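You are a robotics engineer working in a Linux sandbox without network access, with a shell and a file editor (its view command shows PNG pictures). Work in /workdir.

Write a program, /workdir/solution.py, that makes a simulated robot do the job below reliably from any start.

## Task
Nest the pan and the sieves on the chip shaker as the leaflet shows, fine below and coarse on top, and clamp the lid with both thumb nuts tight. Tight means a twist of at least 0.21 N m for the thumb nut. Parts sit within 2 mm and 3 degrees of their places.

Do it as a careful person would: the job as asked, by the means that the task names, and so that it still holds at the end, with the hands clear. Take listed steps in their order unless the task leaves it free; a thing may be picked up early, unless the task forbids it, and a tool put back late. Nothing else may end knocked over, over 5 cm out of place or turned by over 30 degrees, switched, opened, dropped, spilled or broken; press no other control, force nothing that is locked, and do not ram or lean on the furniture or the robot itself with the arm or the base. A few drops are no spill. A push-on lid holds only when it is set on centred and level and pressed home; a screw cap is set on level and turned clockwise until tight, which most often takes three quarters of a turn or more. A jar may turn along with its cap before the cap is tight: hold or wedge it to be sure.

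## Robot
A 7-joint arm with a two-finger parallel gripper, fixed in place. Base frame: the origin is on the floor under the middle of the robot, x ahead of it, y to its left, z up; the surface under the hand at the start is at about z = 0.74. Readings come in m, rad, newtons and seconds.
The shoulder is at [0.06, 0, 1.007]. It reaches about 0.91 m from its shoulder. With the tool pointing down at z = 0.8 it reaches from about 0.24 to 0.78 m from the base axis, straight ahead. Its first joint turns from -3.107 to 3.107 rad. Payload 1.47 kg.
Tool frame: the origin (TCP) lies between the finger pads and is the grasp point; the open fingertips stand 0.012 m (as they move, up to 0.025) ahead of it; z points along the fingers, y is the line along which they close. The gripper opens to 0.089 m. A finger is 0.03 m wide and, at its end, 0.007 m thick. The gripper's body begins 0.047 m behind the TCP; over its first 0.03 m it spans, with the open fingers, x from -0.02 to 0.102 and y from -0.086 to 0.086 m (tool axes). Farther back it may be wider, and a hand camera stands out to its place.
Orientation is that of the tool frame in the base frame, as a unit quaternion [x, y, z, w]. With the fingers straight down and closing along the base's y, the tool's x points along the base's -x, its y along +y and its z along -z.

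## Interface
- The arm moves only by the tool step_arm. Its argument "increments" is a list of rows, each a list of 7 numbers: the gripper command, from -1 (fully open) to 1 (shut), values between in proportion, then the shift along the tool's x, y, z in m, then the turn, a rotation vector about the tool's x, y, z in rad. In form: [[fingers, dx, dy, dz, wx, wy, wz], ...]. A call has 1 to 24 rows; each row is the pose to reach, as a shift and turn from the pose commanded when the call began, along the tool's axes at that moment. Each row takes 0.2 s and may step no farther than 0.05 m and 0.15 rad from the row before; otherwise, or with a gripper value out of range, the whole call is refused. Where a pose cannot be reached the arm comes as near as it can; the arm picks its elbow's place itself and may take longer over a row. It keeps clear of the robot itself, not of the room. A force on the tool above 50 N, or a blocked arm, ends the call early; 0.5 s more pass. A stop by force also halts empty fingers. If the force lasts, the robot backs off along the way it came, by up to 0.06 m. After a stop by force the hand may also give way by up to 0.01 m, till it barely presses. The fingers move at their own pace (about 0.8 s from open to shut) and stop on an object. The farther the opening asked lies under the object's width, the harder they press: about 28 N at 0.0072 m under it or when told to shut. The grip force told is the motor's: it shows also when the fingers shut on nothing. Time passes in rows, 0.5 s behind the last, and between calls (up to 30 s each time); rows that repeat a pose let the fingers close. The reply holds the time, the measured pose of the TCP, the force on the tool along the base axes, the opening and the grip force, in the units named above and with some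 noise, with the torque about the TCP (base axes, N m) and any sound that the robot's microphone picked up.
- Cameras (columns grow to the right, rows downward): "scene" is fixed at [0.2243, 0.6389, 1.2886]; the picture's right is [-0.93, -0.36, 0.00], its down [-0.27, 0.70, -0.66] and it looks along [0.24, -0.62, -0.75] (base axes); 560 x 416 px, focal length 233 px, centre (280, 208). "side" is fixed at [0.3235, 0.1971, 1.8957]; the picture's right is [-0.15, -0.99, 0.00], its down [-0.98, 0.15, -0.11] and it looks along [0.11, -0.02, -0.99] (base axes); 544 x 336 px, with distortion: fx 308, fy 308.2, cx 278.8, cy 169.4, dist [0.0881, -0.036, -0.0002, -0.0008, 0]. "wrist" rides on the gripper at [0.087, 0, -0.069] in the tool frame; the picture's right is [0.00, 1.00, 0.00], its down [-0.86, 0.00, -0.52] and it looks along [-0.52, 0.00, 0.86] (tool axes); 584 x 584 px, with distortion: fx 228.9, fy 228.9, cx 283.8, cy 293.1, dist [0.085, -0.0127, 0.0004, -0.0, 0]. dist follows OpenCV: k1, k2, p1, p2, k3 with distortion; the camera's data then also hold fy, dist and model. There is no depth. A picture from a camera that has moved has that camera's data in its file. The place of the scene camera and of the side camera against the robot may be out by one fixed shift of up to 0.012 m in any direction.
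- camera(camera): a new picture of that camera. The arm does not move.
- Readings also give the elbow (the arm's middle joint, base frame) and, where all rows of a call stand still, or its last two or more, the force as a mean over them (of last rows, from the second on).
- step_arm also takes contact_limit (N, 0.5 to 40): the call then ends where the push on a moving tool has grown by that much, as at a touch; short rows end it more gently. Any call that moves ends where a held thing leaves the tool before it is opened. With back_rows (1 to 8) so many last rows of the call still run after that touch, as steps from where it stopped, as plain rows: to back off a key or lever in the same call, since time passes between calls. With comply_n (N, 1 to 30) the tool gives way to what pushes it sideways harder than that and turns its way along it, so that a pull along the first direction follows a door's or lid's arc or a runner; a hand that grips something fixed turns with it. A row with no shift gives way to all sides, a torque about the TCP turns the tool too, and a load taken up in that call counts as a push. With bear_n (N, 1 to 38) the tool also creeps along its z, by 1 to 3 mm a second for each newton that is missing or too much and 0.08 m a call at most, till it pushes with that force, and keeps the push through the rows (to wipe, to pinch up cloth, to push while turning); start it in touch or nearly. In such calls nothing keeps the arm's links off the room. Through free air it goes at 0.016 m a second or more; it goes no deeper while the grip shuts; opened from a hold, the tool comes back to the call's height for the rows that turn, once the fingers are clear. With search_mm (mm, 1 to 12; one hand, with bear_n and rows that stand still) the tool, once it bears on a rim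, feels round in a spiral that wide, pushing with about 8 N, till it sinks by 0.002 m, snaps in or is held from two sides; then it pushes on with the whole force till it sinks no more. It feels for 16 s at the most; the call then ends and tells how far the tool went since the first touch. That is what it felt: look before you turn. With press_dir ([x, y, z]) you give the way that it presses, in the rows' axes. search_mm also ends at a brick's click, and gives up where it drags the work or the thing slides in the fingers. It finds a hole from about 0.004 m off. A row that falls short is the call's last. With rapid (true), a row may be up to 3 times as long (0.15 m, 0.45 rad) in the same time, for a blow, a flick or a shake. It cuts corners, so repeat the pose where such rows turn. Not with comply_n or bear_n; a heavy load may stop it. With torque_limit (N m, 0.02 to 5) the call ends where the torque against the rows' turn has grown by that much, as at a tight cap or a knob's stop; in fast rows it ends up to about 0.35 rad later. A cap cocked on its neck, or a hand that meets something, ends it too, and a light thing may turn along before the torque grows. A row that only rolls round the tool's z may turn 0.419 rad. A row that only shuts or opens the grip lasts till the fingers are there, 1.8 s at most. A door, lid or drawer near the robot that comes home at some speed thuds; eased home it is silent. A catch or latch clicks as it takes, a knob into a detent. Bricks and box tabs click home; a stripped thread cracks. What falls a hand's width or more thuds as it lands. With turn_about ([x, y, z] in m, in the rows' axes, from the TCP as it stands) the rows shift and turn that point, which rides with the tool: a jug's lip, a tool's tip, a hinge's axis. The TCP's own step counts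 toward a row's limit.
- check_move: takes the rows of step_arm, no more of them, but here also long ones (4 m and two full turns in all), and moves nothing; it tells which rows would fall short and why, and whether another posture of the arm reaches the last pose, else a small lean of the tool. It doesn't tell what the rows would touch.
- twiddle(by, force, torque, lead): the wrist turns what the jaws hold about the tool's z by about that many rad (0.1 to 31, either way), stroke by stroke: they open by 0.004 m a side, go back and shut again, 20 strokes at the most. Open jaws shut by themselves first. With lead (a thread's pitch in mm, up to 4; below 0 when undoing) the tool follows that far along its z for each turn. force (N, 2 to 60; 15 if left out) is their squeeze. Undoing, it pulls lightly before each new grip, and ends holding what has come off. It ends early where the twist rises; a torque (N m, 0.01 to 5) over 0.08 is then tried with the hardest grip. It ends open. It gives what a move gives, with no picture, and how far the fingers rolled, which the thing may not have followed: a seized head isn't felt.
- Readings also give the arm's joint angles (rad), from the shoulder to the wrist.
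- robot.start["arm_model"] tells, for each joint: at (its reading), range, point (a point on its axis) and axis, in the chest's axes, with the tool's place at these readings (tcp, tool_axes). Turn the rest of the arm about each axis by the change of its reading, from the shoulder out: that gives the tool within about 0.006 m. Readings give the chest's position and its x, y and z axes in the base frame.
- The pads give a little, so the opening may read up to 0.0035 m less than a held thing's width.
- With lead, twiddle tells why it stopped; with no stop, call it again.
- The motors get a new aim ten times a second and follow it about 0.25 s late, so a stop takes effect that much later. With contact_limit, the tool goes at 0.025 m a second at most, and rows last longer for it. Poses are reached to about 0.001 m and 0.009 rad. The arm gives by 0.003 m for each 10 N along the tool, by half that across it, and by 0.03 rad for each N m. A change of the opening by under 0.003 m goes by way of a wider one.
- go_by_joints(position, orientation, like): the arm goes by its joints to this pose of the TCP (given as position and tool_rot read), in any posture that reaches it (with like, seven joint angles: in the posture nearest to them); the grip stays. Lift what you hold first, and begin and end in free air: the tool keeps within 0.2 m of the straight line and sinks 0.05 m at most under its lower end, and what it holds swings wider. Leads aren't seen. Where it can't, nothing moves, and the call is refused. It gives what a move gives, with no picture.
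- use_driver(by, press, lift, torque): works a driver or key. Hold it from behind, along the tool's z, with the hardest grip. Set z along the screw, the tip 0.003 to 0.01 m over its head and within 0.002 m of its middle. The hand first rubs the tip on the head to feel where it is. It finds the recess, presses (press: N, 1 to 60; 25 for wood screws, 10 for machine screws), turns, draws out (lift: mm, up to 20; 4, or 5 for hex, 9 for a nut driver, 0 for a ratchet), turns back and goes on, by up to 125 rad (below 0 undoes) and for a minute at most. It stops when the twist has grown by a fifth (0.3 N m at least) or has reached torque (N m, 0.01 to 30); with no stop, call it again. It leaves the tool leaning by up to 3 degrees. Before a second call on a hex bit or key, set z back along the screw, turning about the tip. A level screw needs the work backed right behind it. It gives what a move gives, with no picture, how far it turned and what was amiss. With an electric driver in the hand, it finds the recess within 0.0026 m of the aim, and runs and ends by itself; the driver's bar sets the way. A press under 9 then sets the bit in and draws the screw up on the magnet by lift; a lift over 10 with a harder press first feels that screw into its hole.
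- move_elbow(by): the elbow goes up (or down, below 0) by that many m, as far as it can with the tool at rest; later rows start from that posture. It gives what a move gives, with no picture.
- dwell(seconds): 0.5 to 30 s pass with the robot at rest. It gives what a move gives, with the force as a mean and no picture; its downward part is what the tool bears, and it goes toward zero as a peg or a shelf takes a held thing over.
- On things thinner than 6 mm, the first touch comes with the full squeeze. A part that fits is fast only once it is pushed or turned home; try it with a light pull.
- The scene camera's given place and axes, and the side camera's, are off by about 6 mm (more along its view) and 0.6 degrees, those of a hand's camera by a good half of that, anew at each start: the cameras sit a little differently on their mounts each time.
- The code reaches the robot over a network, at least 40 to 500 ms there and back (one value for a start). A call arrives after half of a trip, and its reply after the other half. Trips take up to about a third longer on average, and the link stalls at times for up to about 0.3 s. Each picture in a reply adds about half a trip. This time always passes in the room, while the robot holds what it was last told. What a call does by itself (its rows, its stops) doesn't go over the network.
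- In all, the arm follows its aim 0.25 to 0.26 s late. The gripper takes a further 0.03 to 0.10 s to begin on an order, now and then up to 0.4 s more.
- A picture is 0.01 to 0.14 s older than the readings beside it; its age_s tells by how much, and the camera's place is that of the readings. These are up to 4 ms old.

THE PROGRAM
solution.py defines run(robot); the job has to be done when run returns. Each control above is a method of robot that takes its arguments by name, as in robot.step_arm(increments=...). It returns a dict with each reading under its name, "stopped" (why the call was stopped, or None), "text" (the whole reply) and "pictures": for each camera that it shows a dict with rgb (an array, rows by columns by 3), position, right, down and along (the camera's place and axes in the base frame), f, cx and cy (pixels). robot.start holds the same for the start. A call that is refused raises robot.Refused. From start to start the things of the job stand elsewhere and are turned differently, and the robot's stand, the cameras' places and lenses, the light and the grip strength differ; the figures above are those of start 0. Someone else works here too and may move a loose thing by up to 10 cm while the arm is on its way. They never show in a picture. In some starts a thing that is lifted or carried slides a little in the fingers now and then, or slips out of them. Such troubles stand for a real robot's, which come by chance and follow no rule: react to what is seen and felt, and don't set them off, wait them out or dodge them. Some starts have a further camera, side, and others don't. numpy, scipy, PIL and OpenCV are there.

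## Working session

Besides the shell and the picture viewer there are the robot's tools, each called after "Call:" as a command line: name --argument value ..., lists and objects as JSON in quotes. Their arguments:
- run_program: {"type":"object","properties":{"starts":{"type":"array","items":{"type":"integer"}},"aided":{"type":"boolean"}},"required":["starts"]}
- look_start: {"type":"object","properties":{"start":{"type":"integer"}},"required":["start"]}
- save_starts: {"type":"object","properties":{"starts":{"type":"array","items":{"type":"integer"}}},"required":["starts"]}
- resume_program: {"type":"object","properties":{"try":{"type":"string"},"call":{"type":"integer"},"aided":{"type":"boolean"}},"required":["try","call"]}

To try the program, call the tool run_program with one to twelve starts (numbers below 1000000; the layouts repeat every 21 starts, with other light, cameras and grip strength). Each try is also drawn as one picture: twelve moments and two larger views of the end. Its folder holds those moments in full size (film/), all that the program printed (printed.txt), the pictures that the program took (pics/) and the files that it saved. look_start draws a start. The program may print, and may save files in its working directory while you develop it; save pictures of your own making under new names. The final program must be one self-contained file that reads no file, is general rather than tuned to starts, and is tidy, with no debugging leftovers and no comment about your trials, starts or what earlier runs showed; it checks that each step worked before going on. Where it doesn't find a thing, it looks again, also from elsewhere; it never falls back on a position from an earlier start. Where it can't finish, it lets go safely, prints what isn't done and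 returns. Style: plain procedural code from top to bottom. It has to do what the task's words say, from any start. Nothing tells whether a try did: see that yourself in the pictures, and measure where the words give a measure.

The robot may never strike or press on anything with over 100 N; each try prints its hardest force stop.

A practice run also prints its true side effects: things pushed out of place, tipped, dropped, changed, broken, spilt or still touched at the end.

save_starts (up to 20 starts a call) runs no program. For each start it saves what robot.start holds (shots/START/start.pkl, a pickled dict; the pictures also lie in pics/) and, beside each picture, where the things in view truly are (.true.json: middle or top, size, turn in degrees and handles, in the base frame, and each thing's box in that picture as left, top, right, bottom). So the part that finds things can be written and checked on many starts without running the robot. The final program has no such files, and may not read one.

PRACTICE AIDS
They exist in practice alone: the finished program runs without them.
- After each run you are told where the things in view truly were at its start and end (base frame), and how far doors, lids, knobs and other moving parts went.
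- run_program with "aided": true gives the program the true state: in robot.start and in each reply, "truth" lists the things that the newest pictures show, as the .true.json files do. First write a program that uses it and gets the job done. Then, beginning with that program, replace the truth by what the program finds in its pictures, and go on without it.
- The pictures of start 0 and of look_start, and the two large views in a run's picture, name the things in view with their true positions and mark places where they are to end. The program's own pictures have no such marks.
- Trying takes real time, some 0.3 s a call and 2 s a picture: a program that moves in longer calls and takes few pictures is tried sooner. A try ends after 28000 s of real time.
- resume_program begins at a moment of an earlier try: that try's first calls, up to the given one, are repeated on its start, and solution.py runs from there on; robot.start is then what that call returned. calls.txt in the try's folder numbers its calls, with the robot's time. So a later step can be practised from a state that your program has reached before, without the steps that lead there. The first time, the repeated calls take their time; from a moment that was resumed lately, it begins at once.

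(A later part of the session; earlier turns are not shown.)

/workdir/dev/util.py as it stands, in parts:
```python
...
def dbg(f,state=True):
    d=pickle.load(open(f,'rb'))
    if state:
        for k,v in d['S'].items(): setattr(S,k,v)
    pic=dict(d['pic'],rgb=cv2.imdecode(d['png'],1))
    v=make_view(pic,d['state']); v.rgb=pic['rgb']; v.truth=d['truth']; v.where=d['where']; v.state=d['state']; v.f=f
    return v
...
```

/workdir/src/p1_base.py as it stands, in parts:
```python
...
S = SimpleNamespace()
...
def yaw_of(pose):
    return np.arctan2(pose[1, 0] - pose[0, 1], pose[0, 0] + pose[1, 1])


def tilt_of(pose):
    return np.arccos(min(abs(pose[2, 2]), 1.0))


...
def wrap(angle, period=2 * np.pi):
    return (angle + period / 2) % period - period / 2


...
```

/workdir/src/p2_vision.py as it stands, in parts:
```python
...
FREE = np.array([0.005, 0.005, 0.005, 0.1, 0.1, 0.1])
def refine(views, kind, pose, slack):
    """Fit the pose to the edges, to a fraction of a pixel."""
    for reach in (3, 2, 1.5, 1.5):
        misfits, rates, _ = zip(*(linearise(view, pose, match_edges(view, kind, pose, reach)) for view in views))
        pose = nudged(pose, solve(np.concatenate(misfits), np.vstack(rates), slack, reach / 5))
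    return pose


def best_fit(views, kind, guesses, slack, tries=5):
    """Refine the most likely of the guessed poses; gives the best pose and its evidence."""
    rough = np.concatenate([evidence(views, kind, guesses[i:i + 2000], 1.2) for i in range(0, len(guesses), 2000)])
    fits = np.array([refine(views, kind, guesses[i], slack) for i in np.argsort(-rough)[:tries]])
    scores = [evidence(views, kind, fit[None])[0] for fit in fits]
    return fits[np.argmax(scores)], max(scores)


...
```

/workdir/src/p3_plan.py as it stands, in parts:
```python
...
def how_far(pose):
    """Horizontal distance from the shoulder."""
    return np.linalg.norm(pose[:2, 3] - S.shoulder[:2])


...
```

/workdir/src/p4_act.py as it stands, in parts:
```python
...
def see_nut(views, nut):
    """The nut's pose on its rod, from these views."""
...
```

Call:
run_program --starts '[115,116,117,118,119,120,121,122,123,124,125]'

```text
start 115: the program ran to its end; ended at 789 s after 460 calls; force stops 0; side effects: none; picture: runs/037_start115/film.png
truly, at the start (base frame, m): chip shaker middle [0.678, -0.11, 0.844], turned -13.0 degrees; catch pan middle [0.711, -0.284, 0.761], turned 63.0 degrees; fine sieve middle [0.7, 0.247, 0.761], turned -70.0 degrees; medium sieve middle [0.662, -0.5, 0.761], turned -75.0 degrees; coarse sieve middle [0.7, 0.101, 0.761], turned 5.0 degrees; clamp lid middle [0.484, 0.269, 0.755], turned 119.0 degrees; thumb nut middle [0.519, -0.32, 0.748], turned 40.0 degrees; thumb nut middle [0.42, -0.241, 0.748], turned 120.0 degrees
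truly, at the end (base frame, m): chip shaker middle [0.678, -0.11, 0.844], turned -13.0 degrees; catch pan middle [0.678, -0.111, 0.807], turned 11.0 degrees; fine sieve middle [0.678, -0.111, 0.841], turned -130.0 degrees; medium sieve middle [0.677, -0.111, 0.875], turned 14.0 degrees; coarse sieve middle [0.678, -0.111, 0.909], turned -23.0 degrees; clamp lid middle [0.68, -0.11, 0.945], turned 168.0 degrees; thumb nut middle [0.749, -0.126, 0.944], turned 94.0 degrees; thumb nut middle [0.608, -0.095, 0.944], turned -121.0 degrees; leaflet middle [0.944, -0.087, 0.873], turned -94.0 degrees
Done: the stack is nested and both nuts are tight.
end t 788.8 views 62 cpu 44

start 116: the program ran to its end; ended at 826 s after 452 calls; force stops 0; side effects: none; picture: runs/037_start116/film.png
truly, at the start (base frame, m): chip shaker middle [0.645, -0.186, 0.844], turned 9.0 degrees; catch pan middle [0.721, -0.445, 0.761], turned -167.0 degrees; fine sieve middle [0.542, -0.03, 0.761], turned 174.0 degrees; medium sieve middle [0.431, -0.527, 0.761], turned 149.0 degrees; coarse sieve middle [0.761, 0.026, 0.761], turned 171.0 degrees; clamp lid middle [0.374, -0.09, 0.755], turned -2.0 degrees; thumb nut middle [0.451, -0.383, 0.748], turned -152.0 degrees; thumb nut middle [0.605, -0.435, 0.748], turned -4.0 degrees
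truly, at the end (base frame, m): chip shaker middle [0.645, -0.186, 0.844], turned 9.0 degrees; catch pan middle [0.645, -0.186, 0.807], turned -24.0 degrees; fine sieve middle [0.644, -0.186, 0.841], turned 170.0 degrees; medium sieve middle [0.644, -0.186, 0.875], turned -158.0 degrees; coarse sieve middle [0.644, -0.186, 0.909], turned 134.0 degrees; clamp lid middle [0.644, -0.187, 0.945], turned 8.0 degrees; thumb nut middle [0.574, -0.197, 0.944], turned -51.0 degrees; thumb nut middle [0.716, -0.176, 0.944], turned 78.0 degrees; leaflet middle [0.946, -0.196, 0.873], turned -86.0 degrees
Done: the stack is nested and both nuts are tight.
end t 826.0 views 64 cpu 42

start 117: the program ran to its end; ended at 695 s after 419 calls; force stops 0; side effects: none; picture: runs/037_start117/film.png
truly, at the start (base frame, m): chip shaker middle [0.552, -0.223, 0.844], turned -170.0 degrees; catch pan middle [0.804, -0.38, 0.761], turned -112.0 degrees; fine sieve middle [0.678, 0.267, 0.761], turned -38.0 degrees; medium sieve middle [0.5, -0.41, 0.761], turned -15.0 degrees; coarse sieve middle [0.732, 0.063, 0.761], turned -17.0 degrees; clamp lid middle [0.484, 0.049, 0.755], turned -23.0 degrees; thumb nut middle [0.701, -0.304, 0.748], turned -42.0 degrees; thumb nut middle [0.576, -0.51, 0.748], turned 31.0 degrees
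truly, at the end (base frame, m): chip shaker middle [0.552, -0.223, 0.844], turned -170.0 degrees; catch pan middle [0.552, -0.223, 0.807], turned 15.0 degrees; fine sieve middle [0.552, -0.223, 0.841], turned -75.0 degrees; medium sieve middle [0.552, -0.223, 0.875], turned -10.0 degrees; coarse sieve middle [0.552, -0.223, 0.909], turned -53.0 degrees; clamp lid middle [0.551, -0.224, 0.945], turned -171.0 degrees; thumb nut middle [0.623, -0.211, 0.944], turned 15.0 degrees; thumb nut middle [0.481, -0.235, 0.944], turned 124.0 degrees
Done: the stack is nested and both nuts are tight.
end t 694.7 views 64 cpu 45

start 118: the program ran to its end; ended at 648 s after 400 calls; force stops 0; side effects: none; picture: runs/037_start118/film.png
truly, at the start (base frame, m): chip shaker middle [0.498, 0.013, 0.844], turned -161.0 degrees; catch pan middle [0.726, 0.075, 0.761], turned -178.0 degrees; fine sieve middle [0.496, 0.406, 0.761], turned -74.0 degrees; medium sieve middle [0.403, -0.204, 0.761], turned -141.0 degrees; coarse sieve middle [0.721, 0.383, 0.761], turned -45.0 degrees; clamp lid middle [0.49, 0.23, 0.755], turned -82.0 degrees; thumb nut middle [0.652, -0.044, 0.748], turned 53.0 degrees; thumb nut middle [0.583, -0.294, 0.748], turned -142.0 degrees
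truly, at the end (base frame, m): chip shaker middle [0.498, 0.013, 0.844], turned -161.0 degrees; catch pan middle [0.498, 0.013, 0.807], turned 169.0 degrees; fine sieve middle [0.497, 0.013, 0.841], turned -119.0 degrees; medium sieve middle [0.497, 0.014, 0.875], turned -93.0 degrees; coarse sieve middle [0.497, 0.013, 0.909], turned -148.0 degrees; clamp lid middle [0.497, 0.012, 0.945], turned -162.0 degrees; thumb nut middle [0.566, 0.036, 0.944], turned 135.0 degrees; thumb nut middle [0.43, -0.01, 0.944], turned -27.0 degrees
Done: the stack is nested and both nuts are tight.
end t 648.2 views 62 cpu 39

start 119: the program ran to its end; ended at 709 s after 401 calls; force stops 0; side effects: none; picture: runs/037_start119/film.png
truly, at the start (base frame, m): chip shaker middle [0.45, 0.078, 0.844], turned 102.0 degrees; catch pan middle [0.665, -0.079, 0.761], turned 2.0 degrees; fine sieve middle [0.725, 0.38, 0.761], turned 19.0 degrees; medium sieve middle [0.679, -0.265, 0.761], turned 159.0 degrees; coarse sieve middle [0.75, 0.102, 0.761], turned 27.0 degrees; clamp lid middle [0.496, 0.325, 0.755], turned -66.0 degrees; thumb nut middle [0.419, -0.139, 0.748], turned 14.0 degrees; thumb nut middle [0.567, -0.125, 0.748], turned 82.0 degrees
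truly, at the end (base frame, m): chip shaker middle [0.45, 0.078, 0.844], turned 102.0 degrees; catch pan middle [0.45, 0.077, 0.807], turned -92.0 degrees; fine sieve middle [0.45, 0.078, 0.841], turned 2.0 degrees; medium sieve middle [0.45, 0.077, 0.875], turned 142.0 degrees; coarse sieve middle [0.45, 0.078, 0.909], turned 53.0 degrees; clamp lid middle [0.45, 0.077, 0.945], turned -79.0 degrees; thumb nut middle [0.464, 0.007, 0.944], turned 121.0 degrees; thumb nut middle [0.435, 0.148, 0.944], turned -158.0 degrees
Done: the stack is nested and both nuts are tight.
end t 708.9 views 65 cpu 45

start 120: the program ran to its end; ended at 765 s after 436 calls; force stops 0; side effects: none; picture: runs/037_start120/film.png
truly, at the start (base frame, m): chip shaker middle [0.663, -0.147, 0.844], turned 13.0 degrees; catch pan middle [0.67, -0.407, 0.761], turned -5.0 degrees; fine sieve middle [0.647, 0.218, 0.761], turned 4.0 degrees; medium sieve middle [0.434, -0.34, 0.761], turned 102.0 degrees; coarse sieve middle [0.628, 0.043, 0.761], turned 92.0 degrees; clamp lid middle [0.439, 0.112, 0.755], turned -32.0 degrees; thumb nut middle [0.47, -0.105, 0.748], turned 8.0 degrees; thumb nut middle [0.573, -0.279, 0.748], turned -119.0 degrees
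truly, at the end (base frame, m): chip shaker middle [0.663, -0.147, 0.844], turned 13.0 degrees; catch pan middle [0.662, -0.146, 0.807], turned -37.0 degrees; fine sieve middle [0.663, -0.146, 0.841], turned -28.0 degrees; medium sieve middle [0.662, -0.147, 0.875], turned 145.0 degrees; coarse sieve middle [0.662, -0.147, 0.909], turned 74.0 degrees; clamp lid middle [0.664, -0.147, 0.945], turned -167.0 degrees; thumb nut middle [0.592, -0.162, 0.944], turned 75.0 degrees; thumb nut middle [0.733, -0.131, 0.944], turned -131.0 degrees; leaflet middle [0.939, -0.114, 0.873], turned -88.0 degrees
Done: the stack is nested and both nuts are tight.
end t 764.5 views 62 cpu 43

start 121: the program ran to its end; ended at 930 s after 489 calls; force stops 0; side effects: none; picture: runs/037_start121/film.png
truly, at the start (base frame, m): chip shaker middle [0.692, 0.001, 0.844], turned -46.0 degrees; catch pan middle [0.437, 0.007, 0.761], turned 154.0 degrees; fine sieve middle [0.698, 0.354, 0.761], turned 60.0 degrees; medium sieve middle [0.46, -0.289, 0.761], turned 81.0 degrees; coarse sieve middle [0.624, 0.202, 0.761], turned -17.0 degrees; clamp lid middle [0.458, 0.327, 0.755], turned 99.0 degrees; thumb nut middle [0.495, -0.131, 0.748], turned 109.0 degrees; thumb nut middle [0.646, -0.255, 0.748], turned -18.0 degrees
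truly, at the end (base frame, m): chip shaker middle [0.692, 0.001, 0.844], turned -46.0 degrees; catch pan middle [0.692, 0.001, 0.807], turned 76.0 degrees; fine sieve middle [0.692, 0.002, 0.841], turned 59.0 degrees; medium sieve middle [0.692, 0.001, 0.875], turned 111.0 degrees; coarse sieve middle [0.692, 0.001, 0.909], turned -48.0 degrees; clamp lid middle [0.693, 0.001, 0.945], turned 134.0 degrees; thumb nut middle [0.642, 0.053, 0.944], turned -144.0 degrees; thumb nut middle [0.742, -0.051, 0.944], turned 57.0 degrees; leaflet middle [0.954, -0.026, 0.873], turned -89.0 degrees
Done: the stack is nested and both nuts are tight.
end t 929.6 views 68 cpu 44

start 122: the program ran to its end; ended at 698 s after 433 calls; force stops 0; side effects: none; picture: runs/037_start122/film.png
truly, at the start (base frame, m): chip shaker middle [0.567, 0.084, 0.844], turned -86.0 degrees; catch pan middle [0.402, 0.113, 0.761], turned -148.0 degrees; fine sieve middle [0.782, 0.343, 0.761], turned 24.0 degrees; medium sieve middle [0.636, -0.294, 0.761], turned -146.0 degrees; coarse sieve middle [0.726, 0.112, 0.761], turned -66.0 degrees; clamp lid middle [0.463, 0.299, 0.755], turned 17.0 degrees; thumb nut middle [0.702, -0.064, 0.748], turned -18.0 degrees; thumb nut middle [0.486, -0.185, 0.748], turned -66.0 degrees
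truly, at the end (base frame, m): chip shaker middle [0.567, 0.084, 0.844], turned -86.0 degrees; catch pan middle [0.566, 0.084, 0.807], turned -68.0 degrees; fine sieve middle [0.566, 0.083, 0.841], turned 14.0 degrees; medium sieve middle [0.567, 0.083, 0.875], turned -156.0 degrees; coarse sieve middle [0.567, 0.084, 0.909], turned -47.0 degrees; clamp lid middle [0.568, 0.085, 0.945], turned -86.0 degrees; thumb nut middle [0.572, 0.012, 0.944], turned 66.0 degrees; thumb nut middle [0.562, 0.156, 0.944], turned 50.0 degrees; leaflet middle [0.925, 0.03, 0.873], turned -91.0 degrees
Done: the stack is nested and both nuts are tight.
end t 698.1 views 66 cpu 45

start 123: the program ran to its end; ended at 751 s after 457 calls; force stops 0; side effects: none; picture: runs/037_start123/film.png
truly, at the start (base frame, m): chip shaker middle [0.47, -0.222, 0.844], turned 6.0 degrees; catch pan middle [0.66, -0.457, 0.761], turned -135.0 degrees; fine sieve middle [0.59, 0.138, 0.761], turned -24.0 degrees; medium sieve middle [0.455, -0.599, 0.761], turned -135.0 degrees; coarse sieve middle [0.66, -0.015, 0.761], turned -89.0 degrees; clamp lid middle [0.388, 0.017, 0.755], turned 31.0 degrees; thumb nut middle [0.664, -0.178, 0.748], turned 20.0 degrees; thumb nut middle [0.621, -0.322, 0.748], turned -22.0 degrees
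truly, at the end (base frame, m): chip shaker middle [0.47, -0.222, 0.844], turned 6.0 degrees; catch pan middle [0.471, -0.221, 0.807], turned -25.0 degrees; fine sieve middle [0.47, -0.222, 0.841], turned -48.0 degrees; medium sieve middle [0.471, -0.222, 0.875], turned -113.0 degrees; coarse sieve middle [0.47, -0.222, 0.909], turned -113.0 degrees; clamp lid middle [0.47, -0.222, 0.945], turned 5.0 degrees; thumb nut middle [0.542, -0.215, 0.944], turned 70.0 degrees; thumb nut middle [0.399, -0.229, 0.944], turned 55.0 degrees
Done: the stack is nested and both nuts are tight.
end t 750.6 views 70 cpu 56

start 124: the program ran to its end; ended at 730 s after 450 calls; force stops 0; side effects: none; picture: runs/037_start124/film.png
truly, at the start (base frame, m): chip shaker middle [0.495, -0.055, 0.844], turned -168.0 degrees; catch pan middle [0.767, -0.336, 0.761], turned 162.0 degrees; fine sieve middle [0.688, 0.122, 0.761], turned 135.0 degrees; medium sieve middle [0.431, -0.471, 0.761], turned 114.0 degrees; coarse sieve middle [0.7, -0.1, 0.761], turned -111.0 degrees; clamp lid middle [0.495, 0.184, 0.755], turned -63.0 degrees; thumb nut middle [0.541, -0.451, 0.748], turned -60.0 degrees; thumb nut middle [0.559, -0.291, 0.748], turned 147.0 degrees
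truly, at the end (base frame, m): chip shaker middle [0.495, -0.055, 0.844], turned -168.0 degrees; catch pan middle [0.495, -0.055, 0.807], turned 114.0 degrees; fine sieve middle [0.495, -0.055, 0.841], turned 120.0 degrees; medium sieve middle [0.496, -0.055, 0.875], turned 173.0 degrees; coarse sieve middle [0.495, -0.056, 0.909], turned -114.0 degrees; clamp lid middle [0.495, -0.056, 0.945], turned -168.0 degrees; thumb nut middle [0.425, -0.071, 0.944], turned 51.0 degrees; thumb nut middle [0.566, -0.04, 0.944], turned -123.0 degrees
Done: the stack is nested and both nuts are tight.
end t 730.2 views 77 cpu 57

start 125: the program ran to its end; ended at 804 s after 404 calls; force stops 0; side effects: none; picture: runs/037_start125/film.png
truly, at the start (base frame, m): chip shaker middle [0.571, 0.042, 0.844], turned -13.0 degrees; catch pan middle [0.661, -0.214, 0.761], turned 136.0 degrees; fine sieve middle [0.556, 0.241, 0.761], turned -101.0 degrees; medium sieve middle [0.42, -0.181, 0.761], turned 104.0 degrees; coarse sieve middle [0.665, 0.382, 0.761], turned 160.0 degrees; clamp lid middle [0.351, 0.32, 0.755], turned -83.0 degrees; thumb nut middle [0.737, 0.111, 0.748], turned -169.0 degrees; thumb nut middle [0.421, 0.122, 0.748], turned 178.0 degrees
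truly, at the end (base frame, m): chip shaker middle [0.571, 0.042, 0.844], turned -13.0 degrees; catch pan middle [0.571, 0.042, 0.807], turned 123.0 degrees; fine sieve middle [0.571, 0.042, 0.841], turned -146.0 degrees; medium sieve middle [0.571, 0.042, 0.875], turned 132.0 degrees; coarse sieve middle [0.571, 0.042, 0.909], turned 117.0 degrees; clamp lid middle [0.572, 0.043, 0.945], turned -13.0 degrees; thumb nut middle [0.641, 0.025, 0.944], turned -117.0 degrees; thumb nut middle [0.501, 0.059, 0.944], turned -109.0 degrees; leaflet middle [0.897, -0.004, 0.873], turned -88.0 degrees
Done: the stack is nested and both nuts are tight.
end t 803.0 views 62 cpu 41
```

```bash
cd /workdir; python3 scan.py 'runs/037_*'; cat > t52.py <<'E'
# final lid offset against the calibrated shaker, from the three closing views; also right after it was set down
exec(open('dev/util.py').read())
for run in sorted(sum((glob.glob(a) for a in sys.argv[1:]),[])):
    fs=sorted(glob.glob(run+'/v*.pkl'))[-3:]
    vs=[dbg(f) for f in fs]
    if 'check_work' not in vs[-1].where: continue
    lid,sc=best_fit(vs,'lid',(S.shaker@S.lid)[None],FREE)
    nuts=[refine(vs,'nut',see_nut(vs,n),FREE*(1,1,1,0,0,1)) for n in S.nuts]
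    mid=(nuts[0]+nuts[1])[:3,3]/2
    R=S.shaker[:3,:3]
    print(run[5:],'set',(S.lid[:2,3]*1000).round(1),'end vs shaker',((lid-S.shaker)[:3,3]@R*1000)[:2].round(1),'vs nuts',((lid[:3,3]-mid)@R*1000)[:2].round(1),'= %.1f'%(1000*np.linalg.norm((lid[:3,3]-mid)[:2])),'yaw %.2f'%np.degrees(wrap(yaw_of(lid)-yaw_of(S.shaker),np.pi)),'tilt %.1f'%np.degrees(tilt_of(lid)),'far %.2f'%how_far(S.shaker))
E
python3 t52.py 'runs/035_*' 'runs/036_*' 'runs/037_*' 'runs/032_*'
```

```text
037_start115 Fmax 8.7 #271bring | #271:search
037_start116 Fmax 7.5 #214stroke | 
037_start117 Fmax 5.4 #261stroke | 
037_start118 Fmax 10.3 #220bring | #73:bring fit 0.47, #220:search
037_start119 Fmax 7.3 #153stroke | #107:grasp fit 0.19, #107:4grasp Lost()
037_start120 Fmax 7.0 #206stroke | #107:3 probes 6
037_start121 Fmax 5.8 #153stroke | 
037_start122 Fmax 5.9 #277stroke | #113:STOP, #113:4grasp Lost(), #233:search, #233:STOP
037_start123 Fmax 7.2 #242stroke | #69:0 probes 9, #94:1 probes 5, #120:2 probes 7, #147:3 probes 6, #157:4grasp Lost(), #198:search, #198:STOP
037_start124 Fmax 9.8 #175bring | #61:survey, #81:thud, #81:2grasp Lost(), #105:2 probes 5, #116:thud, #116:3grasp Lost(), #175:search, #245:6grasp Lost()
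037_start125 Fmax 17.4 #224bring | #103:3 probes 5, #224:search
032_start72 set [0.1 0.1] end vs shaker [ 0.3 -0.4] vs nuts [ 0.4 -0.3] = 0.4 yaw -0.10 tilt 1.8 far 0.51
032_start73 set [0.2 0.1] end vs shaker [0.7 0.3] vs nuts [0.8 0.7] = 1.1 yaw 0.13 tilt 0.6 far 0.63
032_start74 set [-0.2  0.3] end vs shaker [-0.3  0.5] vs nuts [-0.2  0.7] = 0.7 yaw -0.54 tilt 0.1 far 0.61
032_start75 set [-0.8  0.6] end vs shaker [-1.   0.6] vs nuts [-0.9  1. ] = 1.3 yaw -0.08 tilt 0.6 far 0.54
032_start76 set [-0.6  0.6] end vs shaker [-0.4  0.5] vs nuts [-0.5  0.2] = 0.6 yaw -0.40 tilt 0.3 far 0.44
032_start77 set [0.7 0.5] end vs shaker [1.1 0.7] vs nuts [0.9 0.8] = 1.2 yaw -0.07 tilt 1.2 far 0.40
032_start78 set [0.2 0.6] end vs shaker [0.3 0.7] vs nuts [0.  0.6] = 0.6 yaw 0.12 tilt 0.1 far 0.62
032_start79 set [-0.6  0.4] end vs shaker [-0.2  0.6] vs nuts [-0.2  0.4] = 0.4 yaw 0.47 tilt 1.7 far 0.63
032_start80 set [-0.5  0.4] end vs shaker [-1.   0.7] vs nuts [-0.5  0.8] = 0.9 yaw 0.16 tilt 1.9 far 0.51
032_start82 set [1.  0.3] end vs shaker [0.9 1.2] vs nuts [1.2 1.3] = 1.8 yaw 0.36 tilt 0.3 far 0.44
032_start83 set [-0.8  0.1] end vs shaker [-0.5 -0.1] vs nuts [-0.6  0. ] = 0.6 yaw 0.71 tilt 1.2 far 0.51
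035_start96 set [-0.9 -0.1] end vs shaker [-0.8 -0.3] vs nuts [-0.4 -0.3] = 0.5 yaw -0.52 tilt 1.5 far 0.54
036_start105 set [-0.7 -0.8] end vs shaker [-0.3 -0.9] vs nuts [ 0.  -0.9] = 0.9 yaw 0.75 tilt 1.0 far 0.62
036_start106 set [0.5 0.3] end vs shaker [0.7 0.5] vs nuts [1.1 0.2] = 1.1 yaw 0.10 tilt 0.2 far 0.52
036_start107 set [ 0.3 -0.4] end vs shaker [ 0.5 -0.3] vs nuts [ 0.7 -0.3] = 0.8 yaw -0.17 tilt 0.7 far 0.55
036_start108 set [-0.8  0.2] end vs shaker [-1.   0.1] vs nuts [-0.9  0.1] = 0.9 yaw 0.48 tilt 0.2 far 0.68
036_start109 set [-0.4  0.7] end vs shaker [-0.6  0.9] vs nuts [-0.1  0.9] = 0.9 yaw -0.32 tilt 1.1 far 0.41
036_start110 set [-0.6 -0.5] end vs shaker [-0.7 -0.6] vs nuts [-0.5 -0.5] = 0.7 yaw -0.06 tilt 0.6 far 0.48
036_start111 set [-0.7 -0.2] end vs shaker [-0.  -0.2] vs nuts [ 0.1 -0.1] = 0.1 yaw 0.54 tilt 1.7 far 0.60
036_start112 set [-0.2 -0.1] end vs shaker [-0.1 -0.1] vs nuts [-0.  -0.5] = 0.5 yaw 0.17 tilt 1.3 far 0.60
036_start113 set [ 0.2 -0.1] end vs shaker [1.1 0. ] vs nuts [ 1.3 -0.1] = 1.3 yaw 0.11 tilt 1.2 far 0.52
036_start114 set [-0.3 -0.2] end vs shaker [ 0.  -0.6] vs nuts [ 0.1 -0.3] = 0.3 yaw -0.02 tilt 1.9 far 0.51
037_start115 set [0.6 0.4] end vs shaker [1.3 0.5] vs nuts [1.3 0.5] = 1.4 yaw 0.21 tilt 0.1 far 0.63
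037_start116 set [-1.  -0.4] end vs shaker [-1.2 -0.4] vs nuts [-1.  -0.5] = 1.2 yaw -0.88 tilt 0.2 far 0.61
037_start117 set [-0.9 -0.1] end vs shaker [-1.  0.] vs nuts [-0.9  0. ] = 0.9 yaw -0.75 tilt 1.2 far 0.54
037_start118 set [-0.9 -0. ] end vs shaker [-0.8  0. ] vs nuts [-0.7  0.1] = 0.7 yaw -0.35 tilt 0.2 far 0.44
037_start119 set [ 1.  -0.1] end vs shaker [1.  0.2] vs nuts [1.1 0.3] = 1.1 yaw -0.24 tilt 2.0 far 0.40
037_start120 set [1.1 0.2] end vs shaker [1.3 0.2] vs nuts [ 1.1 -0. ] = 1.1 yaw 0.36 tilt 0.7 far 0.62
037_start121 set [0.9 0.3] end vs shaker [0.9 0.2] vs nuts [0.9 0.3] = 1.0 yaw -0.31 tilt 1.6 far 0.63
037_start122 set [-1.1  0.4] end vs shaker [-1.2  0.5] vs nuts [-1.   0.4] = 1.1 yaw 0.16 tilt 1.7 far 0.51
037_start123 set [-0.9  1.1] end vs shaker [-0.7  1.2] vs nuts [-0.3  1. ] = 1.1 yaw -0.75 tilt 1.2 far 0.47
037_start124 set [-0.8  0. ] end vs shaker [-0.3 -0. ] vs nuts [-0.2 -0.1] = 0.2 yaw -0.49 tilt 0.2 far 0.44
037_start125 set [ 0.1 -0.1] end vs shaker [0.3 0. ] vs nuts [0.5 0.4] = 0.6 yaw 0.81 tilt 1.2 far 0.51
```

```bash
cd /workdir; ls; cat build.sh; wc -l src/*.py; ls runs | tail -8
```

```text
__pycache__
build.sh
dev
pics
runs
scan.py
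shots
solution.py
src
src_bak_014
src_bak_019
src_bak_023
src_bak_028
src_bak_032
start0
t1.py
t10.py
t11.py
t12.py
t13.py
t14.py
t15.py
t16.py
t17.py
t18.py
t19.py
t2.py
t20.py
t21.py
t22.py
t23.py
t24.py
t25.py
t26.py
t27.py
t28.py
t29.py
t3.py
t30.py
t31.py
t32.py
t33.py
t34.py
t35.py
t36.py
t37.py
t38.py
t39.py
t4.py
t40.py
t41.py
t42.py
t43.py
t44.py
t45.py
t46.py
t47.py
t48.py
t49.py
t5.py
t50.py
t51.py
t52.py
t6.py
t7.py
t8.py
t9.py
tr.sh
trace.txt
#!/bin/bash
cd /workdir
cat src/p*.py > solution.py
if [ "$1" != final ]; then echo -e "\n\n_best_fit_plain = best_fit" >> solution.py; cat dev/debug.py >> solution.py; [ -n "$2" ] && cat "$2" >> solution.py; fi
python3 -m py_compile solution.py && echo built
  235 src/p1_base.py
  347 src/p2_vision.py
  302 src/p3_plan.py
  512 src/p4_act.py
  110 src/p5_setup.py
 1506 total
037_start118
037_start119
037_start120
037_start121
037_start122
037_start123
037_start124
037_start125
```

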